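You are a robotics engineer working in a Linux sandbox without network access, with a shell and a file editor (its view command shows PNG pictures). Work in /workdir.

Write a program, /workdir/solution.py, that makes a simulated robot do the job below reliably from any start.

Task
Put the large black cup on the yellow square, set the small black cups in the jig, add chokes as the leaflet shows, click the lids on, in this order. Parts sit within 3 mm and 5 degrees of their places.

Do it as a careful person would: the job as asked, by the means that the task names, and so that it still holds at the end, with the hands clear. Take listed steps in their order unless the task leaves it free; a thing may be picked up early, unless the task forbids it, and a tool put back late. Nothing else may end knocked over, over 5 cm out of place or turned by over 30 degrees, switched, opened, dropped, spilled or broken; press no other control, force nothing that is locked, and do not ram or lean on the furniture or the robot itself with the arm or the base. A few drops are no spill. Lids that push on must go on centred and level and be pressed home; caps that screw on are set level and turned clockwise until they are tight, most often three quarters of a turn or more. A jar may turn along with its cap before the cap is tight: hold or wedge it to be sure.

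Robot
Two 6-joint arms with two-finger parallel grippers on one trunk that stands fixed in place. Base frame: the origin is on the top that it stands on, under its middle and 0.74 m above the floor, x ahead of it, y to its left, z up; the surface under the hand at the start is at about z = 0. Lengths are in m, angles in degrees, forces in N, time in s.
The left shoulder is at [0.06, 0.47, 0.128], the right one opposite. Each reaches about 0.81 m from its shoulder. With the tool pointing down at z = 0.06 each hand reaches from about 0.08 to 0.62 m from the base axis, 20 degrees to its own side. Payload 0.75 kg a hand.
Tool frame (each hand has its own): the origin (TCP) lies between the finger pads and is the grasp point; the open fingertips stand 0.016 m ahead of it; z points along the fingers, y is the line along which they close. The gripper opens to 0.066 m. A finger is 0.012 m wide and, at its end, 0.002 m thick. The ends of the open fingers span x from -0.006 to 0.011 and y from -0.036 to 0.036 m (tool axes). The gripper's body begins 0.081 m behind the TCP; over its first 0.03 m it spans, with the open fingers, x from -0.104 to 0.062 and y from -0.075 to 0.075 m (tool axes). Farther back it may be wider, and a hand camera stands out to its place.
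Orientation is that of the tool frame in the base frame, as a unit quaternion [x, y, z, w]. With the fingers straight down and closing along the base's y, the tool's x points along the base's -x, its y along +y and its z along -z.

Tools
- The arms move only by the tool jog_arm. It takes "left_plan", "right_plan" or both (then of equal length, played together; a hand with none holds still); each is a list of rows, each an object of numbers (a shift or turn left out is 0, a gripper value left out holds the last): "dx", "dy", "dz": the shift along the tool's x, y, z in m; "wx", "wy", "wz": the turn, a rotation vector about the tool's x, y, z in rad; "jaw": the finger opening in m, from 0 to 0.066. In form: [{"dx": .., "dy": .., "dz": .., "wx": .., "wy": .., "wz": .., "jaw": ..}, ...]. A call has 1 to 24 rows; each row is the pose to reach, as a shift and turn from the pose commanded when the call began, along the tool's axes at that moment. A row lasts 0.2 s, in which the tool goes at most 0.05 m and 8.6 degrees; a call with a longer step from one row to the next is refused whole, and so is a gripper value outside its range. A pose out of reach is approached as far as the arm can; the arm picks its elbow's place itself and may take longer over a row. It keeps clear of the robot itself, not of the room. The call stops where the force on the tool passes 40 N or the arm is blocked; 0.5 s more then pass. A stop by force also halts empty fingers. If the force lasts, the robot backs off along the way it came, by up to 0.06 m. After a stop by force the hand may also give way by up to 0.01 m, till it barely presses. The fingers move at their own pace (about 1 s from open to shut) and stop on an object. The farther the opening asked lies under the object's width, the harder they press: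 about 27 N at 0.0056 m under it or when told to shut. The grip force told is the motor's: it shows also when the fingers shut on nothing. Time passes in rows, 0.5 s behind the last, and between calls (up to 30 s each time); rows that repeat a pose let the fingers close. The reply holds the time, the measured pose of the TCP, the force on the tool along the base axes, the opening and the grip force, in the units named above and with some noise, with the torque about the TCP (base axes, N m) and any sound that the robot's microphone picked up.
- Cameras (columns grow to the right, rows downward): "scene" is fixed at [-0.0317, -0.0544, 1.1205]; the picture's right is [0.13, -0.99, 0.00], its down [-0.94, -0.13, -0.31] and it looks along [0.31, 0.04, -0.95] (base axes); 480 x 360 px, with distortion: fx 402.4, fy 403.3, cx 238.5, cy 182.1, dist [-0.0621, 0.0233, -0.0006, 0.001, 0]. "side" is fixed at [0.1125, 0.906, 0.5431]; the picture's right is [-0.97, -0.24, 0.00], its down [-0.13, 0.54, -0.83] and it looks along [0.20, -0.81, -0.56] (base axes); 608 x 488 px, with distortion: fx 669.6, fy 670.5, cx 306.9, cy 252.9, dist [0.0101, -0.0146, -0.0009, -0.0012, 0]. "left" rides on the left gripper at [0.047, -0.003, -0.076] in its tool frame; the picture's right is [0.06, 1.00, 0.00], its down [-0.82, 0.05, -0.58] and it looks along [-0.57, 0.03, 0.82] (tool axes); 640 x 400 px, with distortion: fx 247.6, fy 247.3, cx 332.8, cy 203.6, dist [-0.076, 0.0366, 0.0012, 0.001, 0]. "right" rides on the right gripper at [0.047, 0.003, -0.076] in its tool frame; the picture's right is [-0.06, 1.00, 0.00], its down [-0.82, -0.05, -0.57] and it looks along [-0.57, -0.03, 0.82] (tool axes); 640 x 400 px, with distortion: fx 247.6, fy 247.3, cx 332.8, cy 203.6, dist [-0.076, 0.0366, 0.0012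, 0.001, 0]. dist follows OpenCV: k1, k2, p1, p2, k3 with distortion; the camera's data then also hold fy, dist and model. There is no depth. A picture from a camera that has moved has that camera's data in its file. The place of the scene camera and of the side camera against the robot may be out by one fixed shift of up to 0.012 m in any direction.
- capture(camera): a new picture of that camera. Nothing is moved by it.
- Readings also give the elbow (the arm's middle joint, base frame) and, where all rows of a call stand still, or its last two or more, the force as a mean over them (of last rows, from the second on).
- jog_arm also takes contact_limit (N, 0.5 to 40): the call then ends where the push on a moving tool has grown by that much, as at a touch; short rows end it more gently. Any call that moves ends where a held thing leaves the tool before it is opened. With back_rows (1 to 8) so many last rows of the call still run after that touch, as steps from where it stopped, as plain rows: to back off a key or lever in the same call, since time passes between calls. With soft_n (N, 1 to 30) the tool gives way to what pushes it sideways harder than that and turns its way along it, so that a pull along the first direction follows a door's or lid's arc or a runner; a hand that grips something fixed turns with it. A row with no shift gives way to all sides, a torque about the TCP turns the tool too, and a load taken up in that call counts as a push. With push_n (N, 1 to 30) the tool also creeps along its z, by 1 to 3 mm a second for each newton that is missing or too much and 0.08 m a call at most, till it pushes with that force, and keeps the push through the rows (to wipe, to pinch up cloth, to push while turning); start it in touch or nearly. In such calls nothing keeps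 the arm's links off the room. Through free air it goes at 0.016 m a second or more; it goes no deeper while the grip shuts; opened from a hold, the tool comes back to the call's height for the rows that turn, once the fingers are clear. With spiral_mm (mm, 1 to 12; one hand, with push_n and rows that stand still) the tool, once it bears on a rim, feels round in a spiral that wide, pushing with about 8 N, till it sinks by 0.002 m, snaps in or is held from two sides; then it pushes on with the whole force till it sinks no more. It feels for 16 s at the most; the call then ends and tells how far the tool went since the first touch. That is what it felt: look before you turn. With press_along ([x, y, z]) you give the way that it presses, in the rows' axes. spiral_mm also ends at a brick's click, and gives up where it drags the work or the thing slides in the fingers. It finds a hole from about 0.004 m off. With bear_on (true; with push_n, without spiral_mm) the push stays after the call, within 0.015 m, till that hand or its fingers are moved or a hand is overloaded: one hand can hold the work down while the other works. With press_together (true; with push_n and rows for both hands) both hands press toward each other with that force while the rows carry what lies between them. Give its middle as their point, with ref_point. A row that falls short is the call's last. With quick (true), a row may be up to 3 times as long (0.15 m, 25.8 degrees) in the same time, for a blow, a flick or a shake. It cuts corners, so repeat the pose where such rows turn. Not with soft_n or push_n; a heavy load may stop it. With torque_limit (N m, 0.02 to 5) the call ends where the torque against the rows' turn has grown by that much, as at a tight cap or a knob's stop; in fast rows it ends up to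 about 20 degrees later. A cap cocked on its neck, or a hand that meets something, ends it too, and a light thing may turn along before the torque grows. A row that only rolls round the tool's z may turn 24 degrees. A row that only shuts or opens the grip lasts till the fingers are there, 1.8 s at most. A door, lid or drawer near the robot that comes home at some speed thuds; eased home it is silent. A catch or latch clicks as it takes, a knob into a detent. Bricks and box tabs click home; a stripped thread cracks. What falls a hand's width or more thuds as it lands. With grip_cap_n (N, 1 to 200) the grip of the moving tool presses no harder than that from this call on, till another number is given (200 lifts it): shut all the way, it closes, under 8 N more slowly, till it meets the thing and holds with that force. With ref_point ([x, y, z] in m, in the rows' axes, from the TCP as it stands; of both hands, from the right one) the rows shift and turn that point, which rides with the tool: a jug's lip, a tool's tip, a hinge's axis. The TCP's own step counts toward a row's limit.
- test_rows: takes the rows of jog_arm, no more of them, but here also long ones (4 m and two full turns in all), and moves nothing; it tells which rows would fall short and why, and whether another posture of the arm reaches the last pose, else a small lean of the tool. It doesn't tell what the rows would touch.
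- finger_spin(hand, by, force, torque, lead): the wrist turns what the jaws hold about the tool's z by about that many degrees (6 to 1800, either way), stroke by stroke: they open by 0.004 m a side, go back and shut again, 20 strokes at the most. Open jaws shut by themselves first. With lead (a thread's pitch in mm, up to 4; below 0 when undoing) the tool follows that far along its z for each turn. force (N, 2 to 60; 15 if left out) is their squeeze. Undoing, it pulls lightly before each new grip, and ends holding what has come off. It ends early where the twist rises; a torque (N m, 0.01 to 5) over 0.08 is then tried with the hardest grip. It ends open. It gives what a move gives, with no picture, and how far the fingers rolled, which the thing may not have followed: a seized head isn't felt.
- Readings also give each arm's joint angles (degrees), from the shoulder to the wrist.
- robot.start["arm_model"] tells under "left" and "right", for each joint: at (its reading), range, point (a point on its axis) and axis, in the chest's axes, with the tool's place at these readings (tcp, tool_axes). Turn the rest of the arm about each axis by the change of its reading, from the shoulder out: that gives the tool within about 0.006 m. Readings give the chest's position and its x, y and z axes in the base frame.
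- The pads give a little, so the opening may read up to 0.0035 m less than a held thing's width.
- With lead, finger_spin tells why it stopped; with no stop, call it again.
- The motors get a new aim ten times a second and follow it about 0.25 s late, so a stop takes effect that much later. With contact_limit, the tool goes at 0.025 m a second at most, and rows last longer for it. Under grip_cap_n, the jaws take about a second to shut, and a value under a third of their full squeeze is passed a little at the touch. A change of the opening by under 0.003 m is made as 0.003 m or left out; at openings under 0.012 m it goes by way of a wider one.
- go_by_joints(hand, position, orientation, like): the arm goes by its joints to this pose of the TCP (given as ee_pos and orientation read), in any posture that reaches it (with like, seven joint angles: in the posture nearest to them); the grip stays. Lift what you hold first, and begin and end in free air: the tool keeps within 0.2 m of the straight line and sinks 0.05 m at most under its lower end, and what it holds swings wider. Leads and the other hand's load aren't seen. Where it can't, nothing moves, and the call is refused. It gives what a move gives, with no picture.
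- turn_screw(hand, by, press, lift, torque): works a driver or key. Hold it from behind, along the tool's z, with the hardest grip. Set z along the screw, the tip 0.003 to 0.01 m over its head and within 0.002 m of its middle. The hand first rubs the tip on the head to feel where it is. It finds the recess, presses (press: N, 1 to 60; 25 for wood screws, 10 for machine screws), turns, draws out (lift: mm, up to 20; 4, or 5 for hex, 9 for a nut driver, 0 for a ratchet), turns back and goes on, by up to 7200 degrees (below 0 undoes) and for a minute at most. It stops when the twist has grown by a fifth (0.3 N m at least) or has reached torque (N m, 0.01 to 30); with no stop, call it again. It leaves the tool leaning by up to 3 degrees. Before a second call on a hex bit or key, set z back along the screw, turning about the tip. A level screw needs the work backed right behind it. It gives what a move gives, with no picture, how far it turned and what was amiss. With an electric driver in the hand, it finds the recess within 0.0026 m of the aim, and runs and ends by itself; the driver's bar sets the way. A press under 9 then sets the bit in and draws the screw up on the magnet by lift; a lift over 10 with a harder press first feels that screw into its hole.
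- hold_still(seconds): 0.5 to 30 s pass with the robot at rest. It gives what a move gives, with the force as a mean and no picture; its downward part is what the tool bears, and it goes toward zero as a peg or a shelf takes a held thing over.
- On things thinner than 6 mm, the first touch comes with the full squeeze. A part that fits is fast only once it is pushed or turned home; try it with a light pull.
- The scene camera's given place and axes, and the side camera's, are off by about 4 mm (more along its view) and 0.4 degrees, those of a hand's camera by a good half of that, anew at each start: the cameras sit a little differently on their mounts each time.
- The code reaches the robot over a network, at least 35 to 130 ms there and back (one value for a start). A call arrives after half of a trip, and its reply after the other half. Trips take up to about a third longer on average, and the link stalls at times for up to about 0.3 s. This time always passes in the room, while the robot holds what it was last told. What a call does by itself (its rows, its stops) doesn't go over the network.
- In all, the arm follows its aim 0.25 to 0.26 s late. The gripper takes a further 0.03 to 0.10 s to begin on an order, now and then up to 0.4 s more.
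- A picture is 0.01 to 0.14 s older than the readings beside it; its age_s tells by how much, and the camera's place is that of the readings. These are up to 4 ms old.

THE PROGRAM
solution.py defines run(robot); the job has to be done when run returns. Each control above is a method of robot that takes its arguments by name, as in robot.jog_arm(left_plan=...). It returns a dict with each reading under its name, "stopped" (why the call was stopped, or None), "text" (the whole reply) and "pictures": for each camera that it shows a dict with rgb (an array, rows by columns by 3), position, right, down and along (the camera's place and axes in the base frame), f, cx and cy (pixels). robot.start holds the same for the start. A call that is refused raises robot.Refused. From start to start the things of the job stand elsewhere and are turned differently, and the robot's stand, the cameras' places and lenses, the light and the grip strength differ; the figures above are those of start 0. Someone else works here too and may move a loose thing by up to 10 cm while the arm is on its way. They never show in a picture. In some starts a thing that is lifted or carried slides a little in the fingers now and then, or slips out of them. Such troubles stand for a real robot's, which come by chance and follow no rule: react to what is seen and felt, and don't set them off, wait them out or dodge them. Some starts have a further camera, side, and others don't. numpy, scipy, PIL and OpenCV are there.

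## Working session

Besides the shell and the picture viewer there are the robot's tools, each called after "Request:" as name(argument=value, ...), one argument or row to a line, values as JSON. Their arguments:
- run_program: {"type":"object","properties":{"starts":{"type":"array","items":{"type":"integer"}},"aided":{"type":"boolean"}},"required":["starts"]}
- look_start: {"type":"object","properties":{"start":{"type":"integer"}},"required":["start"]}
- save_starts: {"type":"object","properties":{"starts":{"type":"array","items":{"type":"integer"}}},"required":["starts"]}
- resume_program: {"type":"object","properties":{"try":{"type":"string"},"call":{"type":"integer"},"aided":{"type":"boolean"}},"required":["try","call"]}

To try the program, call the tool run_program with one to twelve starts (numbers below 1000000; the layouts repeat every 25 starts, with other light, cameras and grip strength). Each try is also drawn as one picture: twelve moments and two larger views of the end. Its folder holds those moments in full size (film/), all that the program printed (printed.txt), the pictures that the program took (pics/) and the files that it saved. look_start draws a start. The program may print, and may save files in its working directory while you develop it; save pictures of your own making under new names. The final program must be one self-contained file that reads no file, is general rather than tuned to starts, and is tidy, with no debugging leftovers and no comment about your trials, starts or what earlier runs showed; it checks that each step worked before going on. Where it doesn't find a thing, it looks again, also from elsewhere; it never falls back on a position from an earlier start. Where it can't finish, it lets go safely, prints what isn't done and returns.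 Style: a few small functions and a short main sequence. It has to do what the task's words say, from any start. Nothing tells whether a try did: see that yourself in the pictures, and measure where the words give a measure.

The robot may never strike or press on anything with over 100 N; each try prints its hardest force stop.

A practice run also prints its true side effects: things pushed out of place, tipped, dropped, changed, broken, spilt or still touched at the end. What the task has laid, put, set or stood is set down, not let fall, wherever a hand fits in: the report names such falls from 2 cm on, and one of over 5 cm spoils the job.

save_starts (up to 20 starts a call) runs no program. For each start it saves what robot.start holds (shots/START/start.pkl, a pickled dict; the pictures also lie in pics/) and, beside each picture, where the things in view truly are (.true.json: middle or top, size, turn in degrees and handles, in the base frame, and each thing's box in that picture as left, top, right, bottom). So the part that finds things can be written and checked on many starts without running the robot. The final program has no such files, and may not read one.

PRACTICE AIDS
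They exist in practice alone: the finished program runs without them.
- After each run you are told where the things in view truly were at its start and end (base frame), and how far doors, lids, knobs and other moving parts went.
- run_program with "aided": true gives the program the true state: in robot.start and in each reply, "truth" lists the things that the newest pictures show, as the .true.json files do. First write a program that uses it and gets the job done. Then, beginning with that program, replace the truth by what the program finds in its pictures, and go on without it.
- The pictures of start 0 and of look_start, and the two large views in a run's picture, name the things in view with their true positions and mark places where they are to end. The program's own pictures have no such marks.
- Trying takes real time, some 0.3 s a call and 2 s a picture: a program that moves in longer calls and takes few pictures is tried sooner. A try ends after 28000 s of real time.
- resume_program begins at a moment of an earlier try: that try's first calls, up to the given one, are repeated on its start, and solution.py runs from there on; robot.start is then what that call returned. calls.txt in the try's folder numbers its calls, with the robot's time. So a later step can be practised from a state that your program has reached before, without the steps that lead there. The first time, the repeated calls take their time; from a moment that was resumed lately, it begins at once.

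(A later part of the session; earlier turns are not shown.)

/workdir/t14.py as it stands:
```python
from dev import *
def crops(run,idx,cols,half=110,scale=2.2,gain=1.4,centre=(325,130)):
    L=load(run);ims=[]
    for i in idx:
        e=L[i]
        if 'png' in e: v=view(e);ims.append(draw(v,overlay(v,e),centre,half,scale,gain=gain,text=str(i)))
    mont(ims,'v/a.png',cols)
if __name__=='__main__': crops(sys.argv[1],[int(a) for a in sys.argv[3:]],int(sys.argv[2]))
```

```bash
cd /workdir && ls runs; cat runs/013_start3/notes.txt | cut -c1-200
```

```text
003_start0
004_start1
004_start13
004_start5
005_start10
006_start5
007_start5
008_start3
009_start2
009_start3
010_start2
010_start3
011_start2
011_start3
012_start3
013_start2
013_start3
013_start4
013_start6
[3] jig 0.828325112660726 [300.  90.   6.] ['green', 'blue', 'yellow', 'red']
[3] leaflet 0.8310075906606821 [505. 360.   0.] 4.0
[6] left 20 246
[8] left -10 285
[10] left -20 307
[13] left 50 288
[15] left 60 237
[17] left 110 281
[19] left 70 299
[23] right 50 249
[25] right 60 211
[27] right 110 195
[29] right 70 284
[29] calibrated 0.16233816406526713 [298.5 102.    6.1] [(array([-0.5,  0.1, -0.1,  1.6, -0.6,  0.6]), array([ 49.5,  -0.5, -79.4])), (array([-1.1, -0.3,  0.1,  3.3, -0.8,  1.7]), array([ 47.2,   3.1,
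[33] noticed  large cup 0.89 0.92 [638.1  -7.1]
[33] noticed  small cup 0.96 0.99 [344.1 282.4]
[33] noticed  small cup 0.95 1.0 [448.5 243.4]
[33] noticed  small cup 0.83 0.89 [231.6 273.8]
[33] noticed  small cup 0.69 0.74 [ 66.3 200.2]
[33] noticed red choke 0.96 1.02 [288.7 421. ]
[33] noticed blue choke 0.95 1.0 [446.3 379. ]
[33] noticed  lid 0.9 1.0 [ 283.3 -148.9]
[33] noticed  lid 0.86 1.0 [ 152.8 -193.2]
[33] noticed  lid 0.85 1.0 [406.8 -81.4]
[33] noticed  lid 0.82 1.0 [ 511.7 -141.7]
[33] square 1.0 [ 395. -230.]
[35] noticed yellow choke 0.99 1.0 [157.4 616.6]
[35] noticed green choke 0.82 1.0 [407.8 565.7]
[38]   square 113 [ 396.8 -228.4    2.4]
[40]   locate large cup [638.7  -6.6  -0.9] 0.79 | vs truth [ 2.8  2.4 -1.4] tilt 0
[40] large cup off [-242.  -221.8]
[40] MOVE large cup right cost 11.9 tilt 55 [ 41.  64.  31.  20.  32. -25.] [ 54.  46.  64. -51.  92. 117.]
[42]   locate large cup [638.4  -6.    0.1] 0.64 | vs truth [ 2.3  3.  -0.4] tilt 0
[44]   locate large cup [636.1  -8.4   0.8] 0.73 | vs truth [-0.1  0.8  0.3] tilt 0
[45]   pre [0.1 0.2 0.6]
[47]   grip large cup [638.8 -10.2   0.2] 0.33 [ 0.4  0.2 -1.4] [-0.5 -0.4] | vs truth [ 4.4  1.1 -0.3] tilt 0
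[51]   grip large cup [ 392.8 -229.5   37.2] 0.29 [ 0.2 -1.7 -1.7] [-0.8  0.2] | vs truth [-0.8  4.9 -3.3] tilt 2
[51]   line up [ 0.4  0.4 38.1]
[53]   grip large cup [ 394.4 -231.7   14.3] 0.38 [ 1.1  0.6 -2.1] [-0.7  0.5] | vs truth [ 1.8  3.5 -3.2] tilt 2
[53]   line up [ 0.1 -0.3 15.6]
[59]   down -0.1
[65]   square 69 [ 396.7 -228.4    1.7]
[65]   locate large cup [ 395.4 -235.3    0.8] 0.52 | vs truth [0.4 1.6 0.3] tilt 0
[65] large cup off [1.2 6.9]
[65] MOVE large cup right cost 0.0 tilt 0 [26. 22. 85. -0. 73.  6.] [27. 23. 84. -0. 73.  6.]
[67]   locate large cup [ 396.3 -235.2    0.2] 0.82 | vs truth [ 1.3  1.8 -0.3] tilt 0
[69]   locate large cup [ 396.4 -235.2    0.1] 0.89 | vs truth [ 1.4  1.8 -0.4] tilt 0
[71]   pre [1.  0.  0.4]
[73]   grip large cup [ 396.  -233.5    1.9] 0.25 [-0.8  0.4  0.4] [-0.1  0. ] | vs truth [1.  3.3 1.4] tilt 1
[76]   grip large cup [ 396.9 -224.8   36.7] 0.29 [0.2 0.5 0.5] [-0.1  0. ] | vs truth [2.1 1.9 1.2] tilt 0
[76]   line up [-0.9  3.1 36. ]
[78]   grip large cup [ 396.7 -226.1   14.2] 0.38 [0.2 0.4 0.6] [-0.1  0. ] | vs truth [2.1 1.7 0.7] tilt 1
[78]   line up [-1.1  1.9 13.5]
[80]   grip large cup [ 398.2 -229.1   11.2] 0.38 [0.2 0.5 0.6] [-0.1  0. ] | vs truth [1.2 2.3 0.7] tilt 1
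[80]   line up [ 0.4 -1.2 10.5]
[82]   grip large cup [ 398.  -229.    11.3] 0.25 [0.2 0.5 0.5] [-0.  0.] | vs truth [2.1 2.3 0.8] tilt 1
[82]   line up [ 0.  -1.1 10.7]
[88]   down -0.2
[93]   square 70 [ 396.7 -228.3    1.8]
[93]   locate large cup [ 396.2 -228.6    0.8] 0.52 | vs truth [0.2 2.3 0.3] tilt 0
[93] large cup off [0.5 0.3]
[93] MOVE small cup blue left cost 0.0 tilt 0 [-89.   8. 122.   0.  50.  -0.] [-56.  46.  62.  -0.  72.   0.]
[97]   locate small cup [ 62. 201.  -4.] 0.92 | vs truth [ 3.   1.9 -4. ] tilt 0
[99]   locate small cup [ 61.8 200.6  -3.7] 0.95 | vs truth [ 2.8  1.5 -3.7] tilt 0
[101]   locate small cup [ 62.  200.6  -3.6] 0.94 | vs truth [ 3.   1.6 -3.6] tilt 0
[102]   pre [-0.1 -0.1 -0.1]
[104]   grip small cup [ 62.  199.9  -3.2] 0.92 [ 1.3 -0.3  0.2] [ 0.2 -0.2] | vs truth [ 2.   0.8 -3.2] tilt 0
[107]   grip small cup [340.6  56.7  48.9] 0.74 [0.1 0.4 0.2] [ 0.5 -0.2] | vs truth [ 2.6  1.5 -3.1] tilt 0
[107]   jig 110 [-0.1 -0.  -0.2]
[107]   line up [-2.7 -0.3 41.1]
[109]   grip small cup [340.9  56.9  27.5] 0.76 [-0.1  1.2  0.9] [1.3 0.1] | vs truth [ 2.1  2.5 -2.5] tilt 0
[109]   jig 98 [ 0.1 -0.2 -0.1]
[109]   line up [-2.6  0.2 19.6]
[111]   grip small cup [341.5  58.1  18.9] 0.89 [0.1 0.8 0.6] [ 0.9 -0. ] | vs truth [ 1.8  2.7 -2.1] tilt 1
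[111]   jig 96 [ 0.1 -0.2 -0.1]
[111]   line up [-1.9  1.3 11. ]
[113]   grip small cup [341.4  58.7  21.1] 0.80 [0.2 1.5 1.2] [ 1.4 -0. ] | vs truth [1.7 3.2 0.1] tilt 2
[113]   jig 94 [-0.1 -0.1  0.1]
[113]   line up [-2.   1.9 12.9]
[117]   down 7.8 [0.1 1.4]
[120]   grip small cup [343.1  56.8  47.4] 0.65 [-0.2 -1.  -0.8] [-1.1  0. ] | vs truth [ 1.9  3.  -1.6] tilt 4
[120]   jig 106 [-0.  -0.1 -0. ]
[120]   line up [-0.3 -0.1 39.4]
[122]   grip small cup [342.7  57.2  27.3] 0.66 [-0.1  0.3  0.3] [0.3 0.1] | vs truth [ 1.7  3.2 -0.7] tilt 4
[122]   jig 96 [-0.  -0.1 -0. ]
[122]   line up [-0.7  0.3 19.2]
[127]   down 6.7 [-0.   1.2]
[130]   grip small cup [342.1  58.4  49.3] 0.55 [0.1 1.5 2. ] [-0.4 -0.1] | vs truth [1.  4.5 1.3] tilt 7
[130]   jig 103 [ 0.1 -0.2 -0.1]
[130]   line up [-1.4  1.7 41.3]
[132]   grip small cup [342.7  59.   26.2] 0.53 [0.5 1.4 1.1] [ 1.2 -0.1] | vs truth [0.8 5.5 2.2] tilt 7
[132]   jig 95 [ 0.1 -0.  -0. ]
[132]   line up [-0.8  2.  18.2]
[134]   grip small cup [342.5  57.9  23.2] 0.51 [1.1 0.9 1.4] [0.3 0.1] | vs truth [0.6 6.8 3.2] tilt 8
[134]   jig 90 [-0.1 -0.3  0.1]
[134]   line up [-0.9  1.2 15.1]
[136]   grip small cup [341.9  59.3  22.2] 0.51 [-0.4  3.4 -1.2] [0.3 1.2] | vs truth [-0.7  9.5  2.2] tilt 9
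[136]   jig 88 [ 0.  -0.   0.2]
[136]   line up [-1.6  2.4 14. ]
[139]   down 14.2 [ 2.4 -1.1]
[140] TROUBLE the small cup does not go into the blue nest
[142]   grip small cup [121.1  -4.3  34.6] 0.43 [-1.6 -4.7 -0.4] [-0.8 -0.2] | vs truth [-0.1  4.8  0.6] tilt 9
[142]   line up [-0.4  0.4 34.9]
[144]   grip small cup [121.7  -3.1  14.7] 0.40 [-0.9 -4.   0.5] [-0.5 -0.1] | vs truth [0.6 5.9 1.7] tilt 8
[144]   line up [-0.1  0.5 14.2]
[149]   down 0.9
[152] MOVE small cup blue left cost 0.0 tilt 0 [-30.  37.  79.   0.  63.   0.] [-56.  46.  62.  -0.  72.   0.]
[155]   locate small cup [446.4 243.1  -3.2] 0.88 | vs truth [ 2.4  2.1 -3.2] tilt 0
[157]   locate small cup [446.7 243.   -2.7] 0.95 | vs truth [ 2.7  2.  -2.7] tilt 0
[159]   locate small cup [446.6 243.2  -2.6] 0.96 | vs truth [ 2.5  2.2 -2.6] tilt 0
[159]   pre [ 0.8 -0.6  0.9]
[161]   grip small cup [446.7 243.9  -2.6] 0.95 [0.5 0.5 0.2] [-0.1 -0.1] | vs truth [ 2.6  1.8 -2.6] tilt 0
[164]   grip small cup [342.9  57.2  47.8] 0.70 [-0.2  0.2  0.1] [0.2 0.2] | vs truth [ 1.9  1.1 -3.2] tilt 0
[164]   jig 105 [-0.2  0.   0.1]
[164]   line up [-0.4  0.3 39.6]
[166]   grip small cup [342.3  58.3  26.9] 0.74 [-1.1  0.6  0.9] [0.7 1.2] | vs truth [ 2.6  1.9 -2.1] tilt 0
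[166]   jig 100 [ 0.1 -0.3  0.2]
[166]   line up [-1.2  1.6 18.6]
[168]   grip small cup [341.5  59.5  23.1] 0.84 [-1.9  1.   1.7] [1.1 1.9] | vs truth [ 0.9  3.8 -0.9] tilt 1
[168]   jig 98 [-0.1 -0.  -0.2]
[168]   line up [-1.9  2.6 15.3]
[170]   grip small cup [341.1  58.2  23.4] 0.62 [-1.1  0.7  1. ] [0.7 1.1] | vs truth [0.4 4.8 0.4] tilt 4
[170]   jig 96 [ 0.1 -0.   0.1]
[170]   line up [-2.4  1.2 15.3]
[174]   down 10.5 [ 0.5 -0.1]
[177]   grip small cup [344.9  56.2  45.9] 0.52 [ 2.2 -0.7 -1.4] [-0.9 -0.6] | vs truth [ 1.8  2.5 -1.1] tilt 8
[177]   jig 102 [-0.1 -0.2 -0.1]
[177]   line up [ 1.6 -0.6 37.9]
[179]   grip small cup [340.9  60.1  28. ] 0.77 [-2.9  1.7  3. ] [0.2 0.3] | vs truth [0.9 5.9 2. ] tilt 7
[179]   jig 98 [ 0.1 -0.1  0.1]
[179]   line up [-2.6  3.2 19.9]
[181]   grip small cup [341.4  59.5  24.4] 0.70 [-1.9  1.8  2.3] [0.2 1.8] | vs truth [-0.   8.1  4.4] tilt 7
[181]   jig 92 [ 0.2 -0.1 -0. ]
[181]   line up [-2.2  2.7 16.4]
[183]   grip small cup [342.8  59.5  22.8] 0.46 [-2.7  1.6 -1.3] [-0.7  0.3] | vs truth [-2.1 10.7  2.8] tilt 9
[183]   jig 88 [-0.  -0.1 -0.2]
[183]   line up [-0.7  2.7 14.9]
[186]   down 15.0 [ 3.1 -0. ]
[189]   grip small cup [342.2  51.2  47.5] 0.39 [ 3.3 -4.1 -0.2] [-0.3 -0.7] | vs truth [-1.   5.4  2.5] tilt 9
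[189]   jig 93 [-0.  -0.1 -0. ]
[189]   line up [-2.4 -0.5 39.7]
[191]   grip small cup [340.8  59.6  27.7] 0.48 [-1.4  2.6  3.1] [0.6 0.3] | vs truth [-1.2 13.3  5.7] tilt 9
[191]   jig 86 [-0. -0. -0.]
[191]   line up [-2.7  2.7 19.7]
[193]   grip small cup [340.9  59.7  28.5] 0.50 [-2.1  0.6  1.8] [-0.9 -0. ] | vs truth [-2.9 14.9  7.5] tilt 9
[193]   jig 84 [ 0.1 -0.  -0.1]
[193]   line up [-2.6  2.7 20.6]
[195]   grip small cup [342.6  59.4  32.4] 0.36 [-4.2  1.2  3.7] [0.  0.7] | vs truth [-6.4 17.5 10.4] tilt 9
[195]   jig 62 [ 0.1 -0.3 -0.1]
[195]   line up [ 2.4 -0.2 20.8]
[198]   down 20.5 [ 4.1 -1.1]
[199] TROUBLE the small cup does not go into the blue nest
[201]   grip small cup [194.3 -64.6  31.1] 0.22 [ 1.  -1.9  2.1] [-0.3 -0.3] | vs truth [ 6.4 12.2  8.1] tilt 8
[201]   line up [-4.2  1.9 29.1]
[203]   grip small cup [196.1 -64.   11.5] 0.23 [ 0.9 -1.6  2.3] [-0.2 -0.2] | vs truth [ 7.1 12.8  8.5] tilt 8
[203]   line up [-2.6  2.3  9.2]
[205]   grip small cup [196.3 -66.1  11.4] 0.25 [ 0.6 -2.4  1.5] [-0.2 -0.1] | vs truth [ 6.3 12.9  8.4] tilt 6
[205]   line up [-1.5  0.1  9.9]
[207]   grip small cup [196.8 -66.8  13.1] 0.25 [ 0.6 -2.4  1.5] [-0.2 -0.1] | vs truth [ 6.8 13.2  8.1] tilt 6
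[207]   line up [-1.  -0.6 11.5]
[211]   down 6.7
[214] MOVE small cup blue left cost 0.0 tilt 0 [-33.  20. 107.   0.  53.   0.] [-56.  46.  62.  -0.  72.   0.]
[217]   locate small cup [343.5 281.9  -3. ] 0.93 | vs truth [ 2.5  1.8 -3. ] tilt 0
[219]   locate small cup [343.6 281.7  -2.8] 0.94 | vs truth [ 2.6  1.7 -2.8] tilt 0
[221]   locate small cup [343.7 281.9  -2.4] 0.93 | vs truth [ 2.7  1.9 -2.4] tilt 0
[222]   pre [ 1.7 -0.2  1.4]
[224]   grip small cup [345.1 282.3  -2.5] 0.95 [ 0.8  0.9 -0.1] [ 0.1 -0.2] | vs truth [ 3.   1.3 -2.5] tilt 0
[227]   grip small cup [342.   56.8  47.3] 0.70 [-0.2  0.2  0.1] [0.2 0.3] | vs truth [ 2.   1.7 -2.7] tilt 0
[227]   jig 108 [-0.2  0.  -0.1]
[227]   line up [-1.3 -0.2 39.3]
[229]   grip small cup [341.3  59.7  29.1] 0.67 [-2.4  2.2  3.3] [ 0.5 -0.3] | vs truth [1.1 4.5 0.1] tilt 0
[229]   jig 100 [ 0.2 -0.2 -0.1]
[229]   line up [-2.3  2.9 21.1]
[231]   grip small cup [343.2  59.   24.8] 0.51 [-1.7  1.5  2.4] [0.3 0.3] | vs truth [0.2 5.9 2.8] tilt 1
[231]   jig 87 [ 0.  -0.3 -0.1]
[231]   line up [-0.3  2.4 16.8]
[233]   grip small cup [341.5  59.4  26.8] 0.65 [-2.8  1.8  3.5] [-0.1  0.4] | vs truth [-1.4  9.4  5.8] tilt 1
[233]   jig 85 [ 0.  -0.1 -0.2]
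[233]   line up [-1.9  2.5 18.9]
[236]   down 19.1 [ 1.1 -1.2]
[239]   grip small cup [341.4  59.2  43.8] 0.46 [-0.8  2.4 -2. ] [0.1 1.3] | vs truth [-1.2 11.   3.8] tilt 1
[239]   jig 97 [-0.2 -0.1 -0. ]
[239]   line up [-1.9  2.3 35.7]
[241]   grip small cup [341.4  59.4  26.2] 0.52 [-0.8  0.7  1.4] [-0.3  0.4] | vs truth [-1.4 12.3  5.2] tilt 2
[241]   jig 83 [-0.   0.2 -0.2]
[241]   line up [-2.1  2.3 18.3]
[243]   grip small cup [340.7  57.8  26.3] 0.38 [-1.7 -0.6  0.4] [-0.1 -0. ] | vs truth [-3.3 12.8  5.3] tilt 1
[243]   jig 84 [-0.   0.1 -0.3]
[243]   line up [-1.   0.6 18.1]
[245]   grip small cup [340.7  57.7  26.7] 0.41 [-1.9 -0.4  0.7] [0.  0.2] | vs truth [-3.3 12.7  5.7] tilt 1
[245]   jig 85 [-0.1  0.1 -0.2]
[245]   line up [-0.8  0.3 18. ]
[247]   down 18.1 [ 1.4 -1.6]
[250]   grip small cup [341.2  59.5  47.8] 0.41 [-2.   0.9  1.8] [-0.1  0.2] | vs truth [-2.9 14.3  6.8] tilt 0
[250]   jig 92 [ 0.1  0.1 -0.1]
[250]   line up [-0.8  0.8 38. ]
[252]   grip small cup [341.1  57.5  27.7] 0.43 [-2.5  0.3  1.7] [0.6 0.7] | vs truth [-3.8 13.2  6.7] tilt 0
[252]   jig 81 [ 0.1  0.1 -0. ]
[252]   line up [-0.2 -0.8 18. ]
[254]   down 17.7 [ 1.  -1.4]
[255] TROUBLE the small cup does not go into the blue nest
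[257]   grip small cup [86.4 78.8 32.9] 0.26 [ 1.5 -1.4 -2.3] [-0.1 -0.1] | vs truth [-5.8  6.9  1.9] tilt 0
[257]   line up [-0.6 -0.3 35.2]
[259]   grip small cup [86.7 77.5 11.3] 0.31 [-0.  -3.8  1. ] [-0.2 -0.3] | vs truth [-5.4  4.4  5.3] tilt 0
[259]   line up [ 0.5  1.1 10.3]
[261]   grip small cup [86.  75.5 12.9] 0.31 [ 0.1 -3.8  0.8] [-0.3 -0.3] | vs truth [-6.   4.7  4.9] tilt 1
[261]   line up [-0.3 -1.  12.1]
[263]   grip small cup [85.8 77.7  9.8] 0.31 [ 0.1 -3.8  0.8] [-0.3 -0.2] | vs truth [-5.3  4.7  4.8] tilt 0
[263]   line up [-0.5  1.3  9. ]
[268]   down 3.8
[271] MOVE small cup blue left cost 0.0 tilt 0 [-49.   7. 124.   0.  50.  -0.] [-56.  46.  62.  -0.  72.   0.]
[273]   locate small cup [228.2 274.4  -3.1] 0.92 | vs truth [ 3.2  1.4 -3.1] tilt 0
[275]   locate small cup [228.2 274.3  -2.7] 0.99 | vs truth [ 3.2  1.3 -2.7] tilt 0
[277]   locate small cup [228.2 274.3  -2.5] 0.96 | vs truth [ 3.1  1.3 -2.5] tilt 0
[278]   pre [-0.7 -0.  -1.5]
[280]   grip small cup [228.8 274.5  -2.5] 0.95 [1.3 0.5 0.3] [-0. -0.] | vs truth [ 2.8  1.5 -2.5] tilt 0
[283]   grip small cup [342.6  57.6  49.3] 0.73 [-0.3  0.3  0.1] [0.4 0.3] | vs truth [ 2.7  1.5 -2.7] tilt 0
[283]   jig 103 [-0.1 -0.1 -0.1]
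[283]   line up [-0.7  0.7 41.3]
[285]   grip small cup [341.1  59.8  28.3] 0.67 [-1.7  2.4  3.1] [-0.   0.4] | vs truth [1.2 3.7 0.3] tilt 0
[285]   jig 95 [-0.1 -0.  -0. ]
[285]   line up [-2.2  2.8 20.2]
[287]   grip small cup [341.2  58.9  26.1] 0.47 [-1.4  2.1  2.4] [1.5 0.2] | vs truth [0.2 6.3 2.1] tilt 1
[287]   jig 89 [ 0.1 -0.1 -0.1]
[287]   line up [-2.3  2.  18.1]
[289]   grip small cup [341.7  59.   21.9] 0.55 [-0.3  3.2 -0.8] [ 0.  -0.5] | vs truth [-0.4  8.9  0.9] tilt 2
[289]   jig 86 [-0.  -0.1 -0.3]
[289]   line up [-1.8  2.1 14.2]
[292]   down 14.4 [ 0.7 -0.6]
[295]   grip small cup [341.2  59.7  48.1] 0.37 [-1.3  2.4  2.9] [0.9 1.1] | vs truth [-0.4 11.2  5.1] tilt 2
[295]   jig 93 [ 0.   0.2 -0. ]
[295]   line up [-1.3  0.  37.2]
[297]   grip small cup [341.8  59.5  25.4] 0.49 [-1.3  0.5  1. ] [ 0.1 -0.2] | vs truth [-1.3 10.3  2.4] tilt 2
[297]   jig 84 [ 0.2  0.1 -0.1]
[297]   line up [-1.9  2.3 17.4]
[299]   grip small cup [341.8  59.   27.3] 0.47 [-2.1  2.3  3.5] [-0.1  0.3] | vs truth [-3.1 12.   6.3] tilt 2
[299]   jig 83 [ 0.1 -0.3 -0.1]
[299]   line up [-1.8  2.3 19.4]
[301]   grip small cup [343.1  57.9  29.5] 0.43 [-1.8  1.6  2.5] [0.2 0.1] | vs truth [-5.  13.9  8.5] tilt 2
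[301]   jig 79 [ 0.3 -0.2 -0.4]
[301]   line up [ 1.  -0.6 19.3]
[304]   down 19.3 [ 2.2 -1.5]
[307]   grip small cup [342.   59.2  45.8] 0.39 [0.3 1.6 1.5] [0.  0.6] | vs truth [-2.8 14.   7.8] tilt 2
[307]   jig 88 [-0.  -0.2 -0.3]
[307]   line up [-1.9  0.8 36.5]
[309]   grip small cup [342.7  58.2  29.2] 0.41 [-0.6  2.   2.3] [ 0.3 -0. ] | vs truth [-3.3 15.1  8.2] tilt 2
[309]   jig 77 [ 0.1  0.1 -0.3]
[309]   line up [-0.4 -1.  19.1]
[311]   grip small cup [342.5  57.8  29.6] 0.43 [-1.3  2.   2.6] [0.  0.2] | vs truth [-3.6 14.8  8.6] tilt 2
[311]   jig 77 [ 0.  -0.1 -0.2]
< truncated lines 270-338 >
...p [117.6 -12.   -4.4] 0.87 | vs truth [ 2.6  1.9 -4.4] tilt 0
[394]   locate small cup [117.8 -12.   -3.9] 0.94 | vs truth [ 2.8  2.  -3.9] tilt 0
[396]   locate small cup [117.7 -12.2  -3.9] 0.93 | vs truth [ 2.7  1.8 -3.9] tilt 0
[397]   pre [-0.  -0.2 -0.3]
[399]   grip small cup [118.3 -12.6  -3.9] 0.95 [ 1.2  0.4 -0. ] [ 0.  -0.3] | vs truth [ 3.2  1.4 -3.9] tilt 0
[402]   grip small cup [341.7  56.5  48.6] 0.71 [-0.1  0.3  0.1] [0.4 0.1] | vs truth [ 2.7  1.4 -3.4] tilt 0
[402]   jig 105 [ 0.   0.  -0.1]
[402]   line up [-1.8 -0.5 40.6]
[404]   grip small cup [341.8  57.3  27.9] 0.78 [-1.   1.2  1.2] [1.4 1.1] | vs truth [ 2.1  2.8 -2.1] tilt 0
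[404]   jig 99 [ 0.2 -0.1 -0.2]
[404]   line up [-1.8  0.5 20. ]
[406]   grip small cup [341.2  58.   23.2] 0.74 [-1.1  1.   1.1] [1.  1.1] | vs truth [ 1.5  3.6 -0.8] tilt 2
[406]   jig 95 [ 0.  -0.1  0.1]
[406]   line up [-2.3  1.1 15. ]
[408]   grip small cup [342.   59.9  24.8] 0.56 [-2.1  1.5  2.6] [-0.8  0.3] | vs truth [-0.9  5.1  1.8] tilt 3
[408]   jig 96 [ 0.   0.1 -0.2]
[408]   line up [-1.4  2.9 16.9]
[411]   down 13.3 [ 0.9 -0.3]
[414]   grip small cup [345.2  55.6  44.3] 0.61 [ 2.4 -2.  -2.4] [-0.6 -1. ] | vs truth [ 0.8  2.7 -0.7] tilt 5
[414]   jig 99 [-0.1 -0.1 -0.1]
[414]   line up [ 1.9 -1.3 36.3]
[416]   grip small cup [342.5  58.2  25.6] 0.60 [-0.2  0.5  0.4] [0.5 0.1] | vs truth [ 1.5  2.9 -0.4] tilt 4
[416]   jig 99 [ 0.  -0.3 -0.1]
[416]   line up [-1.   1.5 17.6]
[418]   grip small cup [342.7  57.9  23.4] 0.56 [-0.6  0.9  0.8] [0.8 0.6] | vs truth [0.9 4.5 0.4] tilt 4
[418]   jig 94 [ 0.1 -0.1  0. ]
[418]   line up [-0.9  1.  15.3]
[420]   grip small cup [342.4  57.9  22.9] 0.52 [-0.6  0.3  0.5] [0.4 0.4] | vs truth [0.5 4.7 0.9] tilt 6
[420]   jig 94 [ 0.  -0.1 -0.2]
[420]   line up [-1.1  1.  15. ]
[424]   down 11.0 [ 0.5 -0.1]
[427]   grip small cup [341.1  58.2  48.6] 0.44 [-0.6  1.2  1.7] [-0.3  0.2] | vs truth [-0.9  5.3  2.6] tilt 9
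[427]   jig 102 [-0.3 -0.1 -0.1]
[427]   line up [-1.5  0.1 38.9]
[429]   grip small cup [340.9  60.   29.1] 0.68 [-1.6  3.3  3.5] [1.3 1.3] | vs truth [-0.7  7.6  4.1] tilt 9
[429]   jig 92 [ 0.  -0.2  0. ]
[429]   line up [-2.6  3.3 21. ]
[431]   grip small cup [342.7  59.7  24.8] 0.56 [-0.8  1.5  1.7] [0.5 1.2] | vs truth [-1.8  9.4  5.8] tilt 10
[431]   jig 88 [-0.1 -0.2 -0.2]
[431]   line up [-0.6  3.  16.9]
[433]   grip small cup [341.2  59.5  24.7] 0.49 [-3.6  1.7 -0.8] [-0.4 -0.7] | vs truth [-5.1 10.7  4.7] tilt 13
[433]   jig 87 [-0.1 -0.1 -0. ]
[433]   line up [-2.2  2.6 16.7]
[436]   down 17.3 [ 1.6 -1.4]
[437] TROUBLE the small cup does not go into the blue nest
[439]   grip small cup [117.7  -9.3  30.4] 0.40 [ 5.3 -5.1 -2.8] [-0.3 -0.4] | vs truth [4.7 4.9 1.4] tilt 8
[439]   line up [-2.9  1.6 33.1]
[441]   grip small cup [123.9  -2.5  11.8] 0.17 [-0.   0.3 -0. ] [-0. -0.] | vs truth [ 9.8 10.5  3.8] tilt 8
[441]   line up [-1.4  2.4 11.9]
[443]   grip small cup [123.5  -1.2   8. ] 0.19 [-0.4 -0.5 -0.6] [-0. -0.] | vs truth [ 8.4 10.6  3. ] tilt 7
[443]   line up [-1.   3.5  8.5]
[445]   grip small cup [123.3  -1.6   8.5] 0.18 [-1.  -0.8 -0.1] [-0.  -0.1] | vs truth [ 8.3 11.2  3.5] tilt 7
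[445]   line up [-0.8  2.5  8.7]
[450]   down 3.8
[453] MOVE small cup blue left cost 0.0 tilt 0 [-82.  43.  70.   0.  67. -30.] [-56.  46.  62.  -0.  72.   0.]
[456]   locate small cup [115.6 -14.   -4.2] 0.89 | vs truth [ 2.6  2.  -4.2] tilt 0
[458]   locate small cup [115.8 -13.8  -4.3] 0.92 | vs truth [ 2.8  2.2 -4.3] tilt 0
[460]   locate small cup [116.  -13.9  -3.9] 0.92 | vs truth [ 2.9  2.1 -3.9] tilt 0
[461]   pre [ 0.6 -0.7  0.7]
[463]   grip small cup [116.1 -13.7  -3.9] 0.93 [ 1.1 -0.3  0.4] [-0.  -0.3] | vs truth [ 3.1  2.2 -3.9] tilt 0
[466]   grip small cup [341.5  57.2  46.2] 0.73 [-0.   0.2 -0. ] [0.3 0.1] | vs truth [ 2.5  1.  -2.8] tilt 0
[466]   jig 107 [-0.1 -0.  -0.2]
[466]   line up [-1.9  0.3 38.3]
[468]   grip small cup [342.9  56.2  26.8] 0.65 [-0.1  0.2  0.1] [0.2 0.1] | vs truth [ 2.9  2.1 -3.2] tilt 0
[468]   jig 97 [ 0.1 -0.   0. ]
[468]   line up [-0.6 -0.7 18.7]
[475]   down -3.1 [ 1.3 -0.4]
[479]   jig 112 [-0.1 -0.  -0.1]
[479]   seated small cup [343.2  57.4   5.6] 0.86 [-0.2  0.5 -2.4] [1.7 1.1] | vs truth [ 2.5  1.9 -2.4] tilt 0
[479] MOVE small cup green left cost 0.2 tilt 8 [-75.  52.  54.   0.  66.   0.] [-65.  33.  85.   0.  54.  -0.]
[481]   locate small cup [192.7 -77.4  -4.4] 0.97 | vs truth [ 1.7  1.6 -4.4] tilt 0
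[483]   locate small cup [193.1 -77.5  -4.3] 0.98 | vs truth [ 2.1  1.5 -4.3] tilt 0
[485]   locate small cup [193.1 -77.7  -4.1] 0.97 | vs truth [ 2.   1.4 -4.1] tilt 0
[485]   pre [ 1.1 -0.5 -0.5]
[487]   grip small cup [193.4 -77.2  -4.2] 0.94 [0.9 0.2 1.3] [ 0.  -0.3] | vs truth [ 2.3  0.8 -4.2] tilt 0
[490]   grip small cup [253.4  57.1  49.6] 0.89 [ 0.1  0.1 -0. ] [ 0.1 -0.1] | vs truth [ 2.3  1.1 -3.4] tilt 0
[490]   jig 145 [ 0.1 -0.  -0.1]
[490]   line up [-0.1  0.2 41.6]
[492]   grip small cup [251.2  60.9  27.4] 0.70 [-0.2  3.5  2.9] [ 0.  -0.8] | vs truth [ 2.   4.8 -0.6] tilt 0
[492]   jig 135 [ 0.  -0.1  0.3]
[492]   line up [-2.3  4.  19. ]
[494]   grip small cup [252.2  59.4  20.4] 0.67 [-0.4 -0.2 -0.2] [-0.2 -0.1] | vs truth [ 1.2  4.3 -0.6] tilt 1
[494]   jig 129 [ 0.1 -0.1  0. ]
[494]   line up [-1.3  2.6 12.3]
[496]   grip small cup [251.8  60.3  24. ] 0.69 [-0.8  2.8  2.5] [-0.3 -0.3] | vs truth [-0.3  7.3  2. ] tilt 1
[496]   jig 130 [0.  0.1 0.2]
[496]   line up [-1.7  3.2 15.7]
[499]   down 14.4 [-0.   0.9]
[502]   grip small cup [252.7  56.1  48.8] 0.39 [-0.3 -0.2 -0. ] [-0.5  0.1] | vs truth [-0.3  7.3  1.8] tilt 1
[502]   jig 135 [ 0.  -0.  -0.2]
[502]   line up [-0.5 -0.6 40.9]
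[504]   grip small cup [252.   60.1  26.5] 0.62 [-1.   3.   2.8] [-0.9  0.6] | vs truth [-1.9  9.3  4.5] tilt 2
[504]   jig 125 [ 0.3 -0.4  0.2]
[504]   line up [-1.7  3.5 18.3]
[506]   grip small cup [251.7  59.9  26.5] 0.53 [-0.7  4.4  0.3] [0.5 0.5] | vs truth [-3.2 13.9  4.5] tilt 1
[506]   jig 121 [-0.  -0.3 -0. ]
[506]   line up [-1.7  3.2 18.4]
[508]   grip small cup [251.1  58.5  30.1] 0.42 [-1.5  4.1  4. ] [0.  0.4] | vs truth [-5.  17.5  9.1] tilt 1
[508]   jig 98 [ 0.1 -0.1 -0. ]
[508]   line up [-0.3 -2.  18.1]
[511]   down 17.7 [ 0.4 -2.8]
[514]   grip small cup [249.9  60.9  48.9] 0.39 [-0.4  2.6  2.7] [-0.5 -0.6] | vs truth [-4.2 16.9  7.9] tilt 1
[514]   jig 126 [-0.  -0.1  0. ]
[514]   line up [-2.6  1.5 38.1]
[516]   grip small cup [251.7  60.2  28.4] 0.53 [0.5 2.2 2.2] [-0.1  0.7] | vs truth [-3.  16.1  7.4] tilt 1
[516]   jig 117 [ 0.2 -0.1 -0.1]
[516]   line up [-1.9  3.3 20.5]
[518]   grip small cup [254.2  52.   29.1] 0.32 [-0.1 -2.4  1.3] [-0.3  0.3] | vs truth [-2.8 14.2  8.1] tilt 1
[518]   jig 91 [ 0.1 -0.3 -0.4]
[518]   line up [ 0.3 -2.4 20.1]
[520]   grip small cup [253.8  50.   29.3] 0.30 [-1.4 -2.6  1.4] [-0.1  0.1] | vs truth [-3.3 14.3  8.3] tilt 1
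[520]   jig 90 [ 0.3  0.  -0.1]
[520]   line up [ 1.  -4.2 19.9]
[523]   down 19.8 [ 1.5 -3.6]
[524] TROUBLE the small cup does not go into the green nest
[526]   grip small cup [121.8  -1.8  27.7] 0.21 [ 0.2 -2.6 -0. ] [-0.1 -0.2] | vs truth [12.7  8.9  6.7] tilt 1
[526]   line up [-0.9  4.4 27.8]
[528]   grip small cup [121.9  -0.7   7.7] 0.19 [ 0.8 -2.2  0.5] [-0.2 -0.2] | vs truth [12.9  8.1  6.7] tilt 1
[528]   line up [-1.4  5.9  7.2]
[530]   grip small cup [123.3  -5.3   9.1] 0.20 [ 0.9 -2.1  0.5] [-0.2 -0.1] | vs truth [13.3  8.7  7.1] tilt 0
[530]   line up [-0.1  1.3  8.6]
[532]   grip small cup [123.6  -4.9   9.1] 0.20 [ 1.  -2.1  0.6] [-0.2 -0.2] | vs truth [13.5  8.1  7.1] tilt 1
[532]   line up [0.1 1.9 8.5]
[536]   down 5.9
[539] MOVE small cup green left cost 0.0 tilt 0 [-82.  43.  70.   0.  67. -30.] [-65.  38.  77.   0.  65.  -0.]
[542]   locate small cup [112.7 -12.6  -4.2] 0.83 | vs truth [ 2.7  1.4 -4.2] tilt 0
[544]   locate small cup [112.6 -12.4  -4.3] 0.93 | vs truth [ 2.6  1.6 -4.3] tilt 0
[546]   locate small cup [112.8 -12.4  -4.1] 0.89 | vs truth [ 2.7  1.6 -4.1] tilt 0
[547]   pre [0.7 0.9 1.4]
[549]   grip small cup [114.  -11.7  -3.7] 0.93 [2.2 1.  0.1] [ 0.1 -0.4] | vs truth [ 2.9  1.3 -3.7] tilt 0
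[552]   grip small cup [252.2  57.1  47.7] 0.76 [ 0.1  0.  -0.2] [ 0.1 -0.1] | vs truth [ 2.1  1.  -3.3] tilt 0
[552]   jig 139 [ 0.  -0.1 -0.1]
[552]   line up [-1.3  0.2 39.7]
[554]   grip small cup [251.9  58.3  24.7] 0.84 [-0.7  1.1  1. ] [1.3 0.8] | vs truth [ 2.1  2.7 -2.3] tilt 0
[554]   jig 126 [-0.1  0.  -0. ]
[554]   line up [-1.5  1.3 16.7]
[556]   grip small cup [251.3  58.5  23.4] 0.74 [-0.9  1.2  1.3] [1.  1.1] | vs truth [ 1.6  3.1 -1.7] tilt 1
[556]   jig 124 [ 0.1  0.1 -0.1]
[556]   line up [-2.2  1.4 15.4]
[558]   grip small cup [253.2  59.4  23.7] 0.70 [-0.8  1.5  1.3] [1.4 0.9] | vs truth [ 1.4  3.8 -0.3] tilt 3
[558]   jig 130 [ 0.  -0.3 -0.2]
[558]   line up [-0.2  2.7 15.8]
[562]   down 11.2 [ 0.5 -0.7]
[565]   grip small cup [251.8  56.6  47.3] 0.61 [ 0.1 -0.9 -0.6] [-0.7 -0.3] | vs truth [ 0.8  3.8 -0.7] tilt 5
[565]   jig 139 [ 0.1 -0.   0.2]
[565]   line up [-1.7 -0.4 39.1]
[567]   grip small cup [252.8  58.9  26.2] 0.58 [-0.5  1.2  1. ] [0.9 0.6] | vs truth [0.9 4.6 0.2] tilt 4
[567]   jig 127 [ 0.1 -0.1 -0. ]
[567]   line up [-0.7  2.1 18.2]
[569]   grip small cup [251.5  58.8  21.1] 0.65 [-1.1  0.7  0.9] [0.7 0.9] | vs truth [0.8 5.3 1.1] tilt 5
[569]   jig 128 [ 0.2 -0.2  0.1]
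[569]   line up [-2.1  2.  12.9]
[571]   grip small cup [253.2  57.9  23.3] 0.45 [-0.7  0.   0.4] [0.3 0.3] | vs truth [0.3 5.7 1.3] tilt 6
[571]   jig 129 [ 0.  -0.1  0. ]
[571]   line up [ 0.4  0.8 14.9]
[574]   down 12.1 [ 1.2 -0.7]
[577]   grip small cup [252.4  58.2  47.5] 0.49 [0.2 0.1 0.1] [-0.1 -0.1] | vs truth [0.3 5.1 1.5] tilt 7
[577]   jig 139 [-0.1  0.   0.1]
[577]   line up [-0.9  1.1 39.4]
[579]   grip small cup [252.8  57.9  24.9] 0.48 [-0.2  0.3  0.2] [0.3 0.2] | vs truth [0.8 5.8 1.9] tilt 7
[579]   jig 129 [0.1 0.1 0.2]
[579]   line up [-0.7  0.9 16.7]
[581]   grip small cup [252.5  57.8  22.2] 0.52 [-0.2  0.1  0.2] [0.  0.2] | vs truth [0.6 5.6 1.2] tilt 6
[581]   jig 126 [-0.2 -0.3  0.1]
[581]   line up [-0.8  1.1 14. ]
[583]   grip small cup [252.5  58.1  22.3] 0.56 [0.  0.3 0.1] [0.2 0.1] | vs truth [0.5 5.9 1.3] tilt 7
[583]   jig 126 [-0.  -0.1 -0. ]
[583]   line up [-0.9  1.2 14.3]
[587]   down 12.5 [1.1 0.1]
[588] TROUBLE the small cup does not go into the green nest
[590]   grip small cup [123.5  -5.5  35. ] 0.45 [ 0.4 -0.9 -0.7] [-0.6 -0.5] | vs truth [-0.6  4.7  0. ] tilt 7
[590]   line up [-2.   0.4 35.7]
[592]   grip small cup [123.7  -5.9  13.5] 0.45 [ 0.4 -0.9 -0.7] [-0.6 -0.5] | vs truth [-0.5  5.3  0.5] tilt 7
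[592]   line up [-1.7 -0.1 14.2]
[594]   grip small cup [124.8  -5.3   9.7] 0.45 [ 0.4 -0.9 -0.7] [-0.6 -0.5] | vs truth [-0.3  4.9  0.7] tilt 7
[594]   line up [-0.7  0.6 10.4]
[598]   down 1.7
[601] MOVE small cup green left cost 0.0 tilt 0 [-82.  43.  70.   0.  68. -30.] [-65.  38.  77.   0.  65.  -0.]
[603]   locate small cup [129.2 -11.4  -4.2] 0.94 | vs truth [ 2.2  1.6 -4.2] tilt 0
[605]   locate small cup [129.6 -11.5  -4.3] 0.98 | vs truth [ 2.6  1.5 -4.3] tilt 0
[607]   locate small cup [129.5 -11.6  -3.7] 0.94 | vs truth [ 2.5  1.4 -3.7] tilt 0
[607]   pre [ 0.1 -0.7 -0.1]
[609]   grip small cup [130.7 -10.7  -3.9] 0.93 [0.4 0.5 1.1] [ 0.1 -0. ] | vs truth [ 2.7  1.3 -3.9] tilt 0
[612]   grip small cup [252.1  58.2  47.1] 0.72 [-0.1  0.2  0. ] [0.3 0.2] | vs truth [ 2.1  2.  -2.9] tilt 0
[612]   jig 138 [ 0.1  0.  -0.1]
[612]   line up [-1.5  1.2 39.1]
[614]   grip small cup [251.2  58.6  25.5] 0.77 [-0.8  1.1  1. ] [1.3 0.8] | vs truth [ 2.4  2.1 -2.5] tilt 0
[614]   jig 127 [ 0.1 -0.2  0. ]
[614]   line up [-2.4  1.8 17.4]
[616]   grip small cup [252.3  57.5  23.2] 0.71 [-0.2  0.6  0.5] [0.6 0.3] | vs truth [ 2.3  3.2 -1.8] tilt 2
[616]   jig 127 [ 0.2 -0.1  0.1]
[616]   line up [-1.3  0.6 15. ]
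[618]   grip small cup [252.4  57.5  22.7] 0.70 [-0.3  0.4  0.4] [0.5 0.3] | vs truth [ 2.3  3.2 -1.3] tilt 2
[618]   jig 127 [ 0.1  0.  -0.1]
[618]   line up [-1.2  0.5 14.7]
[625]   down -1.4 [0.8 0. ]
[629]   jig 157 [ 0.1 -0.3 -0. ]
[629]   seated small cup [253.5  57.    5. ] 0.87 [-0.   0.3 -3. ] [1.2 0.4] | vs truth [ 2.6  1.6 -3. ] tilt 0
[629] MOVE small cup red left cost 0.3 tilt 8 [-86.  23. 102.  -0.  47.   0.] [-49.  28.  92.   0.  51.  -0.]
[631]   locate small cup [94.  73.4 -4.5] 0.97 | vs truth [ 1.9  1.4 -4.5] tilt 0
[633]   locate small cup [94.  73.5 -4. ] 0.97 | vs truth [ 2.   1.5 -4. ] tilt 0
[635]   locate small cup [93.9 73.4 -3.8] 0.94 | vs truth [ 1.9  1.4 -3.8] tilt 0
[636]   pre [-0.8  0.4  0.5]
[638]   grip small cup [95.2 73.2 -3.6] 0.91 [ 1.9 -1.   0.2] [-0.1 -0.4] | vs truth [ 2.1  1.1 -3.6] tilt 0
[641]   grip small cup [343.3 148.3  47.4] 0.78 [ 0.1 -0.  -0. ] [ 0.  -0.1] | vs truth [ 3.2  1.1 -2.6] tilt 1
[641]   jig 134 [-0.1 -0.2 -0.2]
[641]   line up [-0.1  1.5 39.5]
[643]   grip small cup [340.3 150.3  28. ] 0.68 [0.4 3.8 3.1] [ 0.2 -0.7] | vs truth [ 1.2  4.  -0. ] tilt 1
[643]   jig 128 [ 0.1 -0.1 -0.2]
[643]   line up [-3.3  3.4 20.1]
[645]   grip small cup [340.9 149.8  24.9] 0.65 [-0.3  3.   2.5] [ 0.4 -0.6] | vs truth [-1.2  6.5  2.9] tilt 1
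[645]   jig 121 [ 0.  -0.   0.1]
[645]   line up [-2.6  2.8 16.7]
[647]   grip small cup [340.9 150.   25.6] 0.56 [0.3 2.2 1.9] [ 0.3 -0.5] | vs truth [-2.2  8.7  4.6] tilt 2
[647]   jig 120 [-0.1 -0.  -0.1]
[647]   line up [-2.5  3.  17.7]
[650]   down 16.7 [ 2.3 -3.6]
[653]   grip small cup [343.1 146.5  47.9] 0.31 [-0.5  0.   0.6] [ 0.3 -0.1] | vs truth [-2.9  7.3  4.9] tilt 4
[653]   jig 138 [ 0.2 -0.1 -0.2]
[653]   line up [-0.1 -0.1 39.5]
[655]   grip small cup [341.4 149.5  24.3] 0.52 [-0.2  3.5 -0.2] [-0.6 -1. ] | vs truth [-5.  10.5  3.3] tilt 4
[655]   jig 114 [ 0.2 -0.  -0.1]
[655]   line up [-2.3  2.6 16.3]
[657]   grip small cup [341.4 150.   28. ] 0.55 [0.9 3.5 3.2] [-0.6  0.7] | vs truth [-5.7 14.3  7. ] tilt 4
[657]   jig 102 [ 0.3  0.1 -0.2]
[657]   line up [-2.4  2.9 20.2]
[659]   grip small cup [341.4 149.4  27.8] 0.32 [ 0.6  5.2 -0.3] [0.4 0.6] | vs truth [-8.4 18.6  6.8] tilt 3
[659]   jig 85 [ 0.1  0.  -0.3]
[659]   line up [ 0.6 -2.1 20.4]
[662]   down 20.2 [ 2.2 -3.5]
[665]   grip small cup [340.6 150.5  48.9] 0.32 [0.6 2.8 2.7] [ 0.6 -0.3] | vs truth [-7.3 16.3  9.9] tilt 3
[665]   jig 108 [-0.2 -0.1 -0.1]
[665]   line up [-1.5  1.1 38.1]
[667]   grip small cup [341.  149.5  30.6] 0.48 [-0.5  3.1  2.7] [ 0.1 -0.8] | vs truth [-8.2 16.3  9.6] tilt 3
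[667]   jig 89 [ 0.  -0.1 -0.1]
[667]   line up [-2.5  2.7 22.7]
[669]   grip small cup [347.7 139.4  29.4] 0.30 [-1.5 -4.  -0.1] [-0.1 -0. ] | vs truth [-6.6 11.7  8.4] tilt 1
[669]   jig 78 [ 0.   0.1 -0. ]
[669]   line up [ 3.  -3.6 21.3]
[671]   grip small cup [349.  139.3  28.9] 0.27 [-0.3 -4.4 -0.6] [-0.3  0.1] | vs truth [-5.3 11.7  7.9] tilt 1
[671]   jig 79 [ 0.  -0.2  0.1]
[671]   line up [ 3.1 -3.8 21.3]
[674]   down 21.5 [ 3.  -2.9]
[675] TROUBLE the small cup does not go into the red nest
[676] cpu 34 clock 806.2
```

View /workdir/start0/pics/000_scene.png

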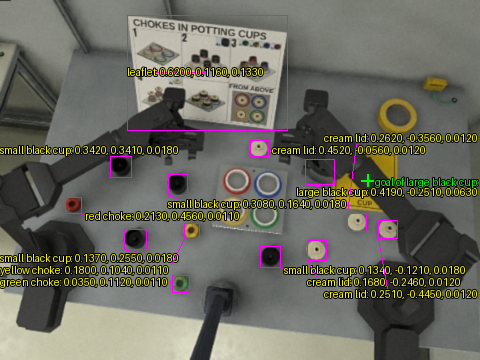

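```bash
cd /workdir && python t14.py runs/013_start3 3 104 107 109 285 468 479
```

```text
(no output)
```

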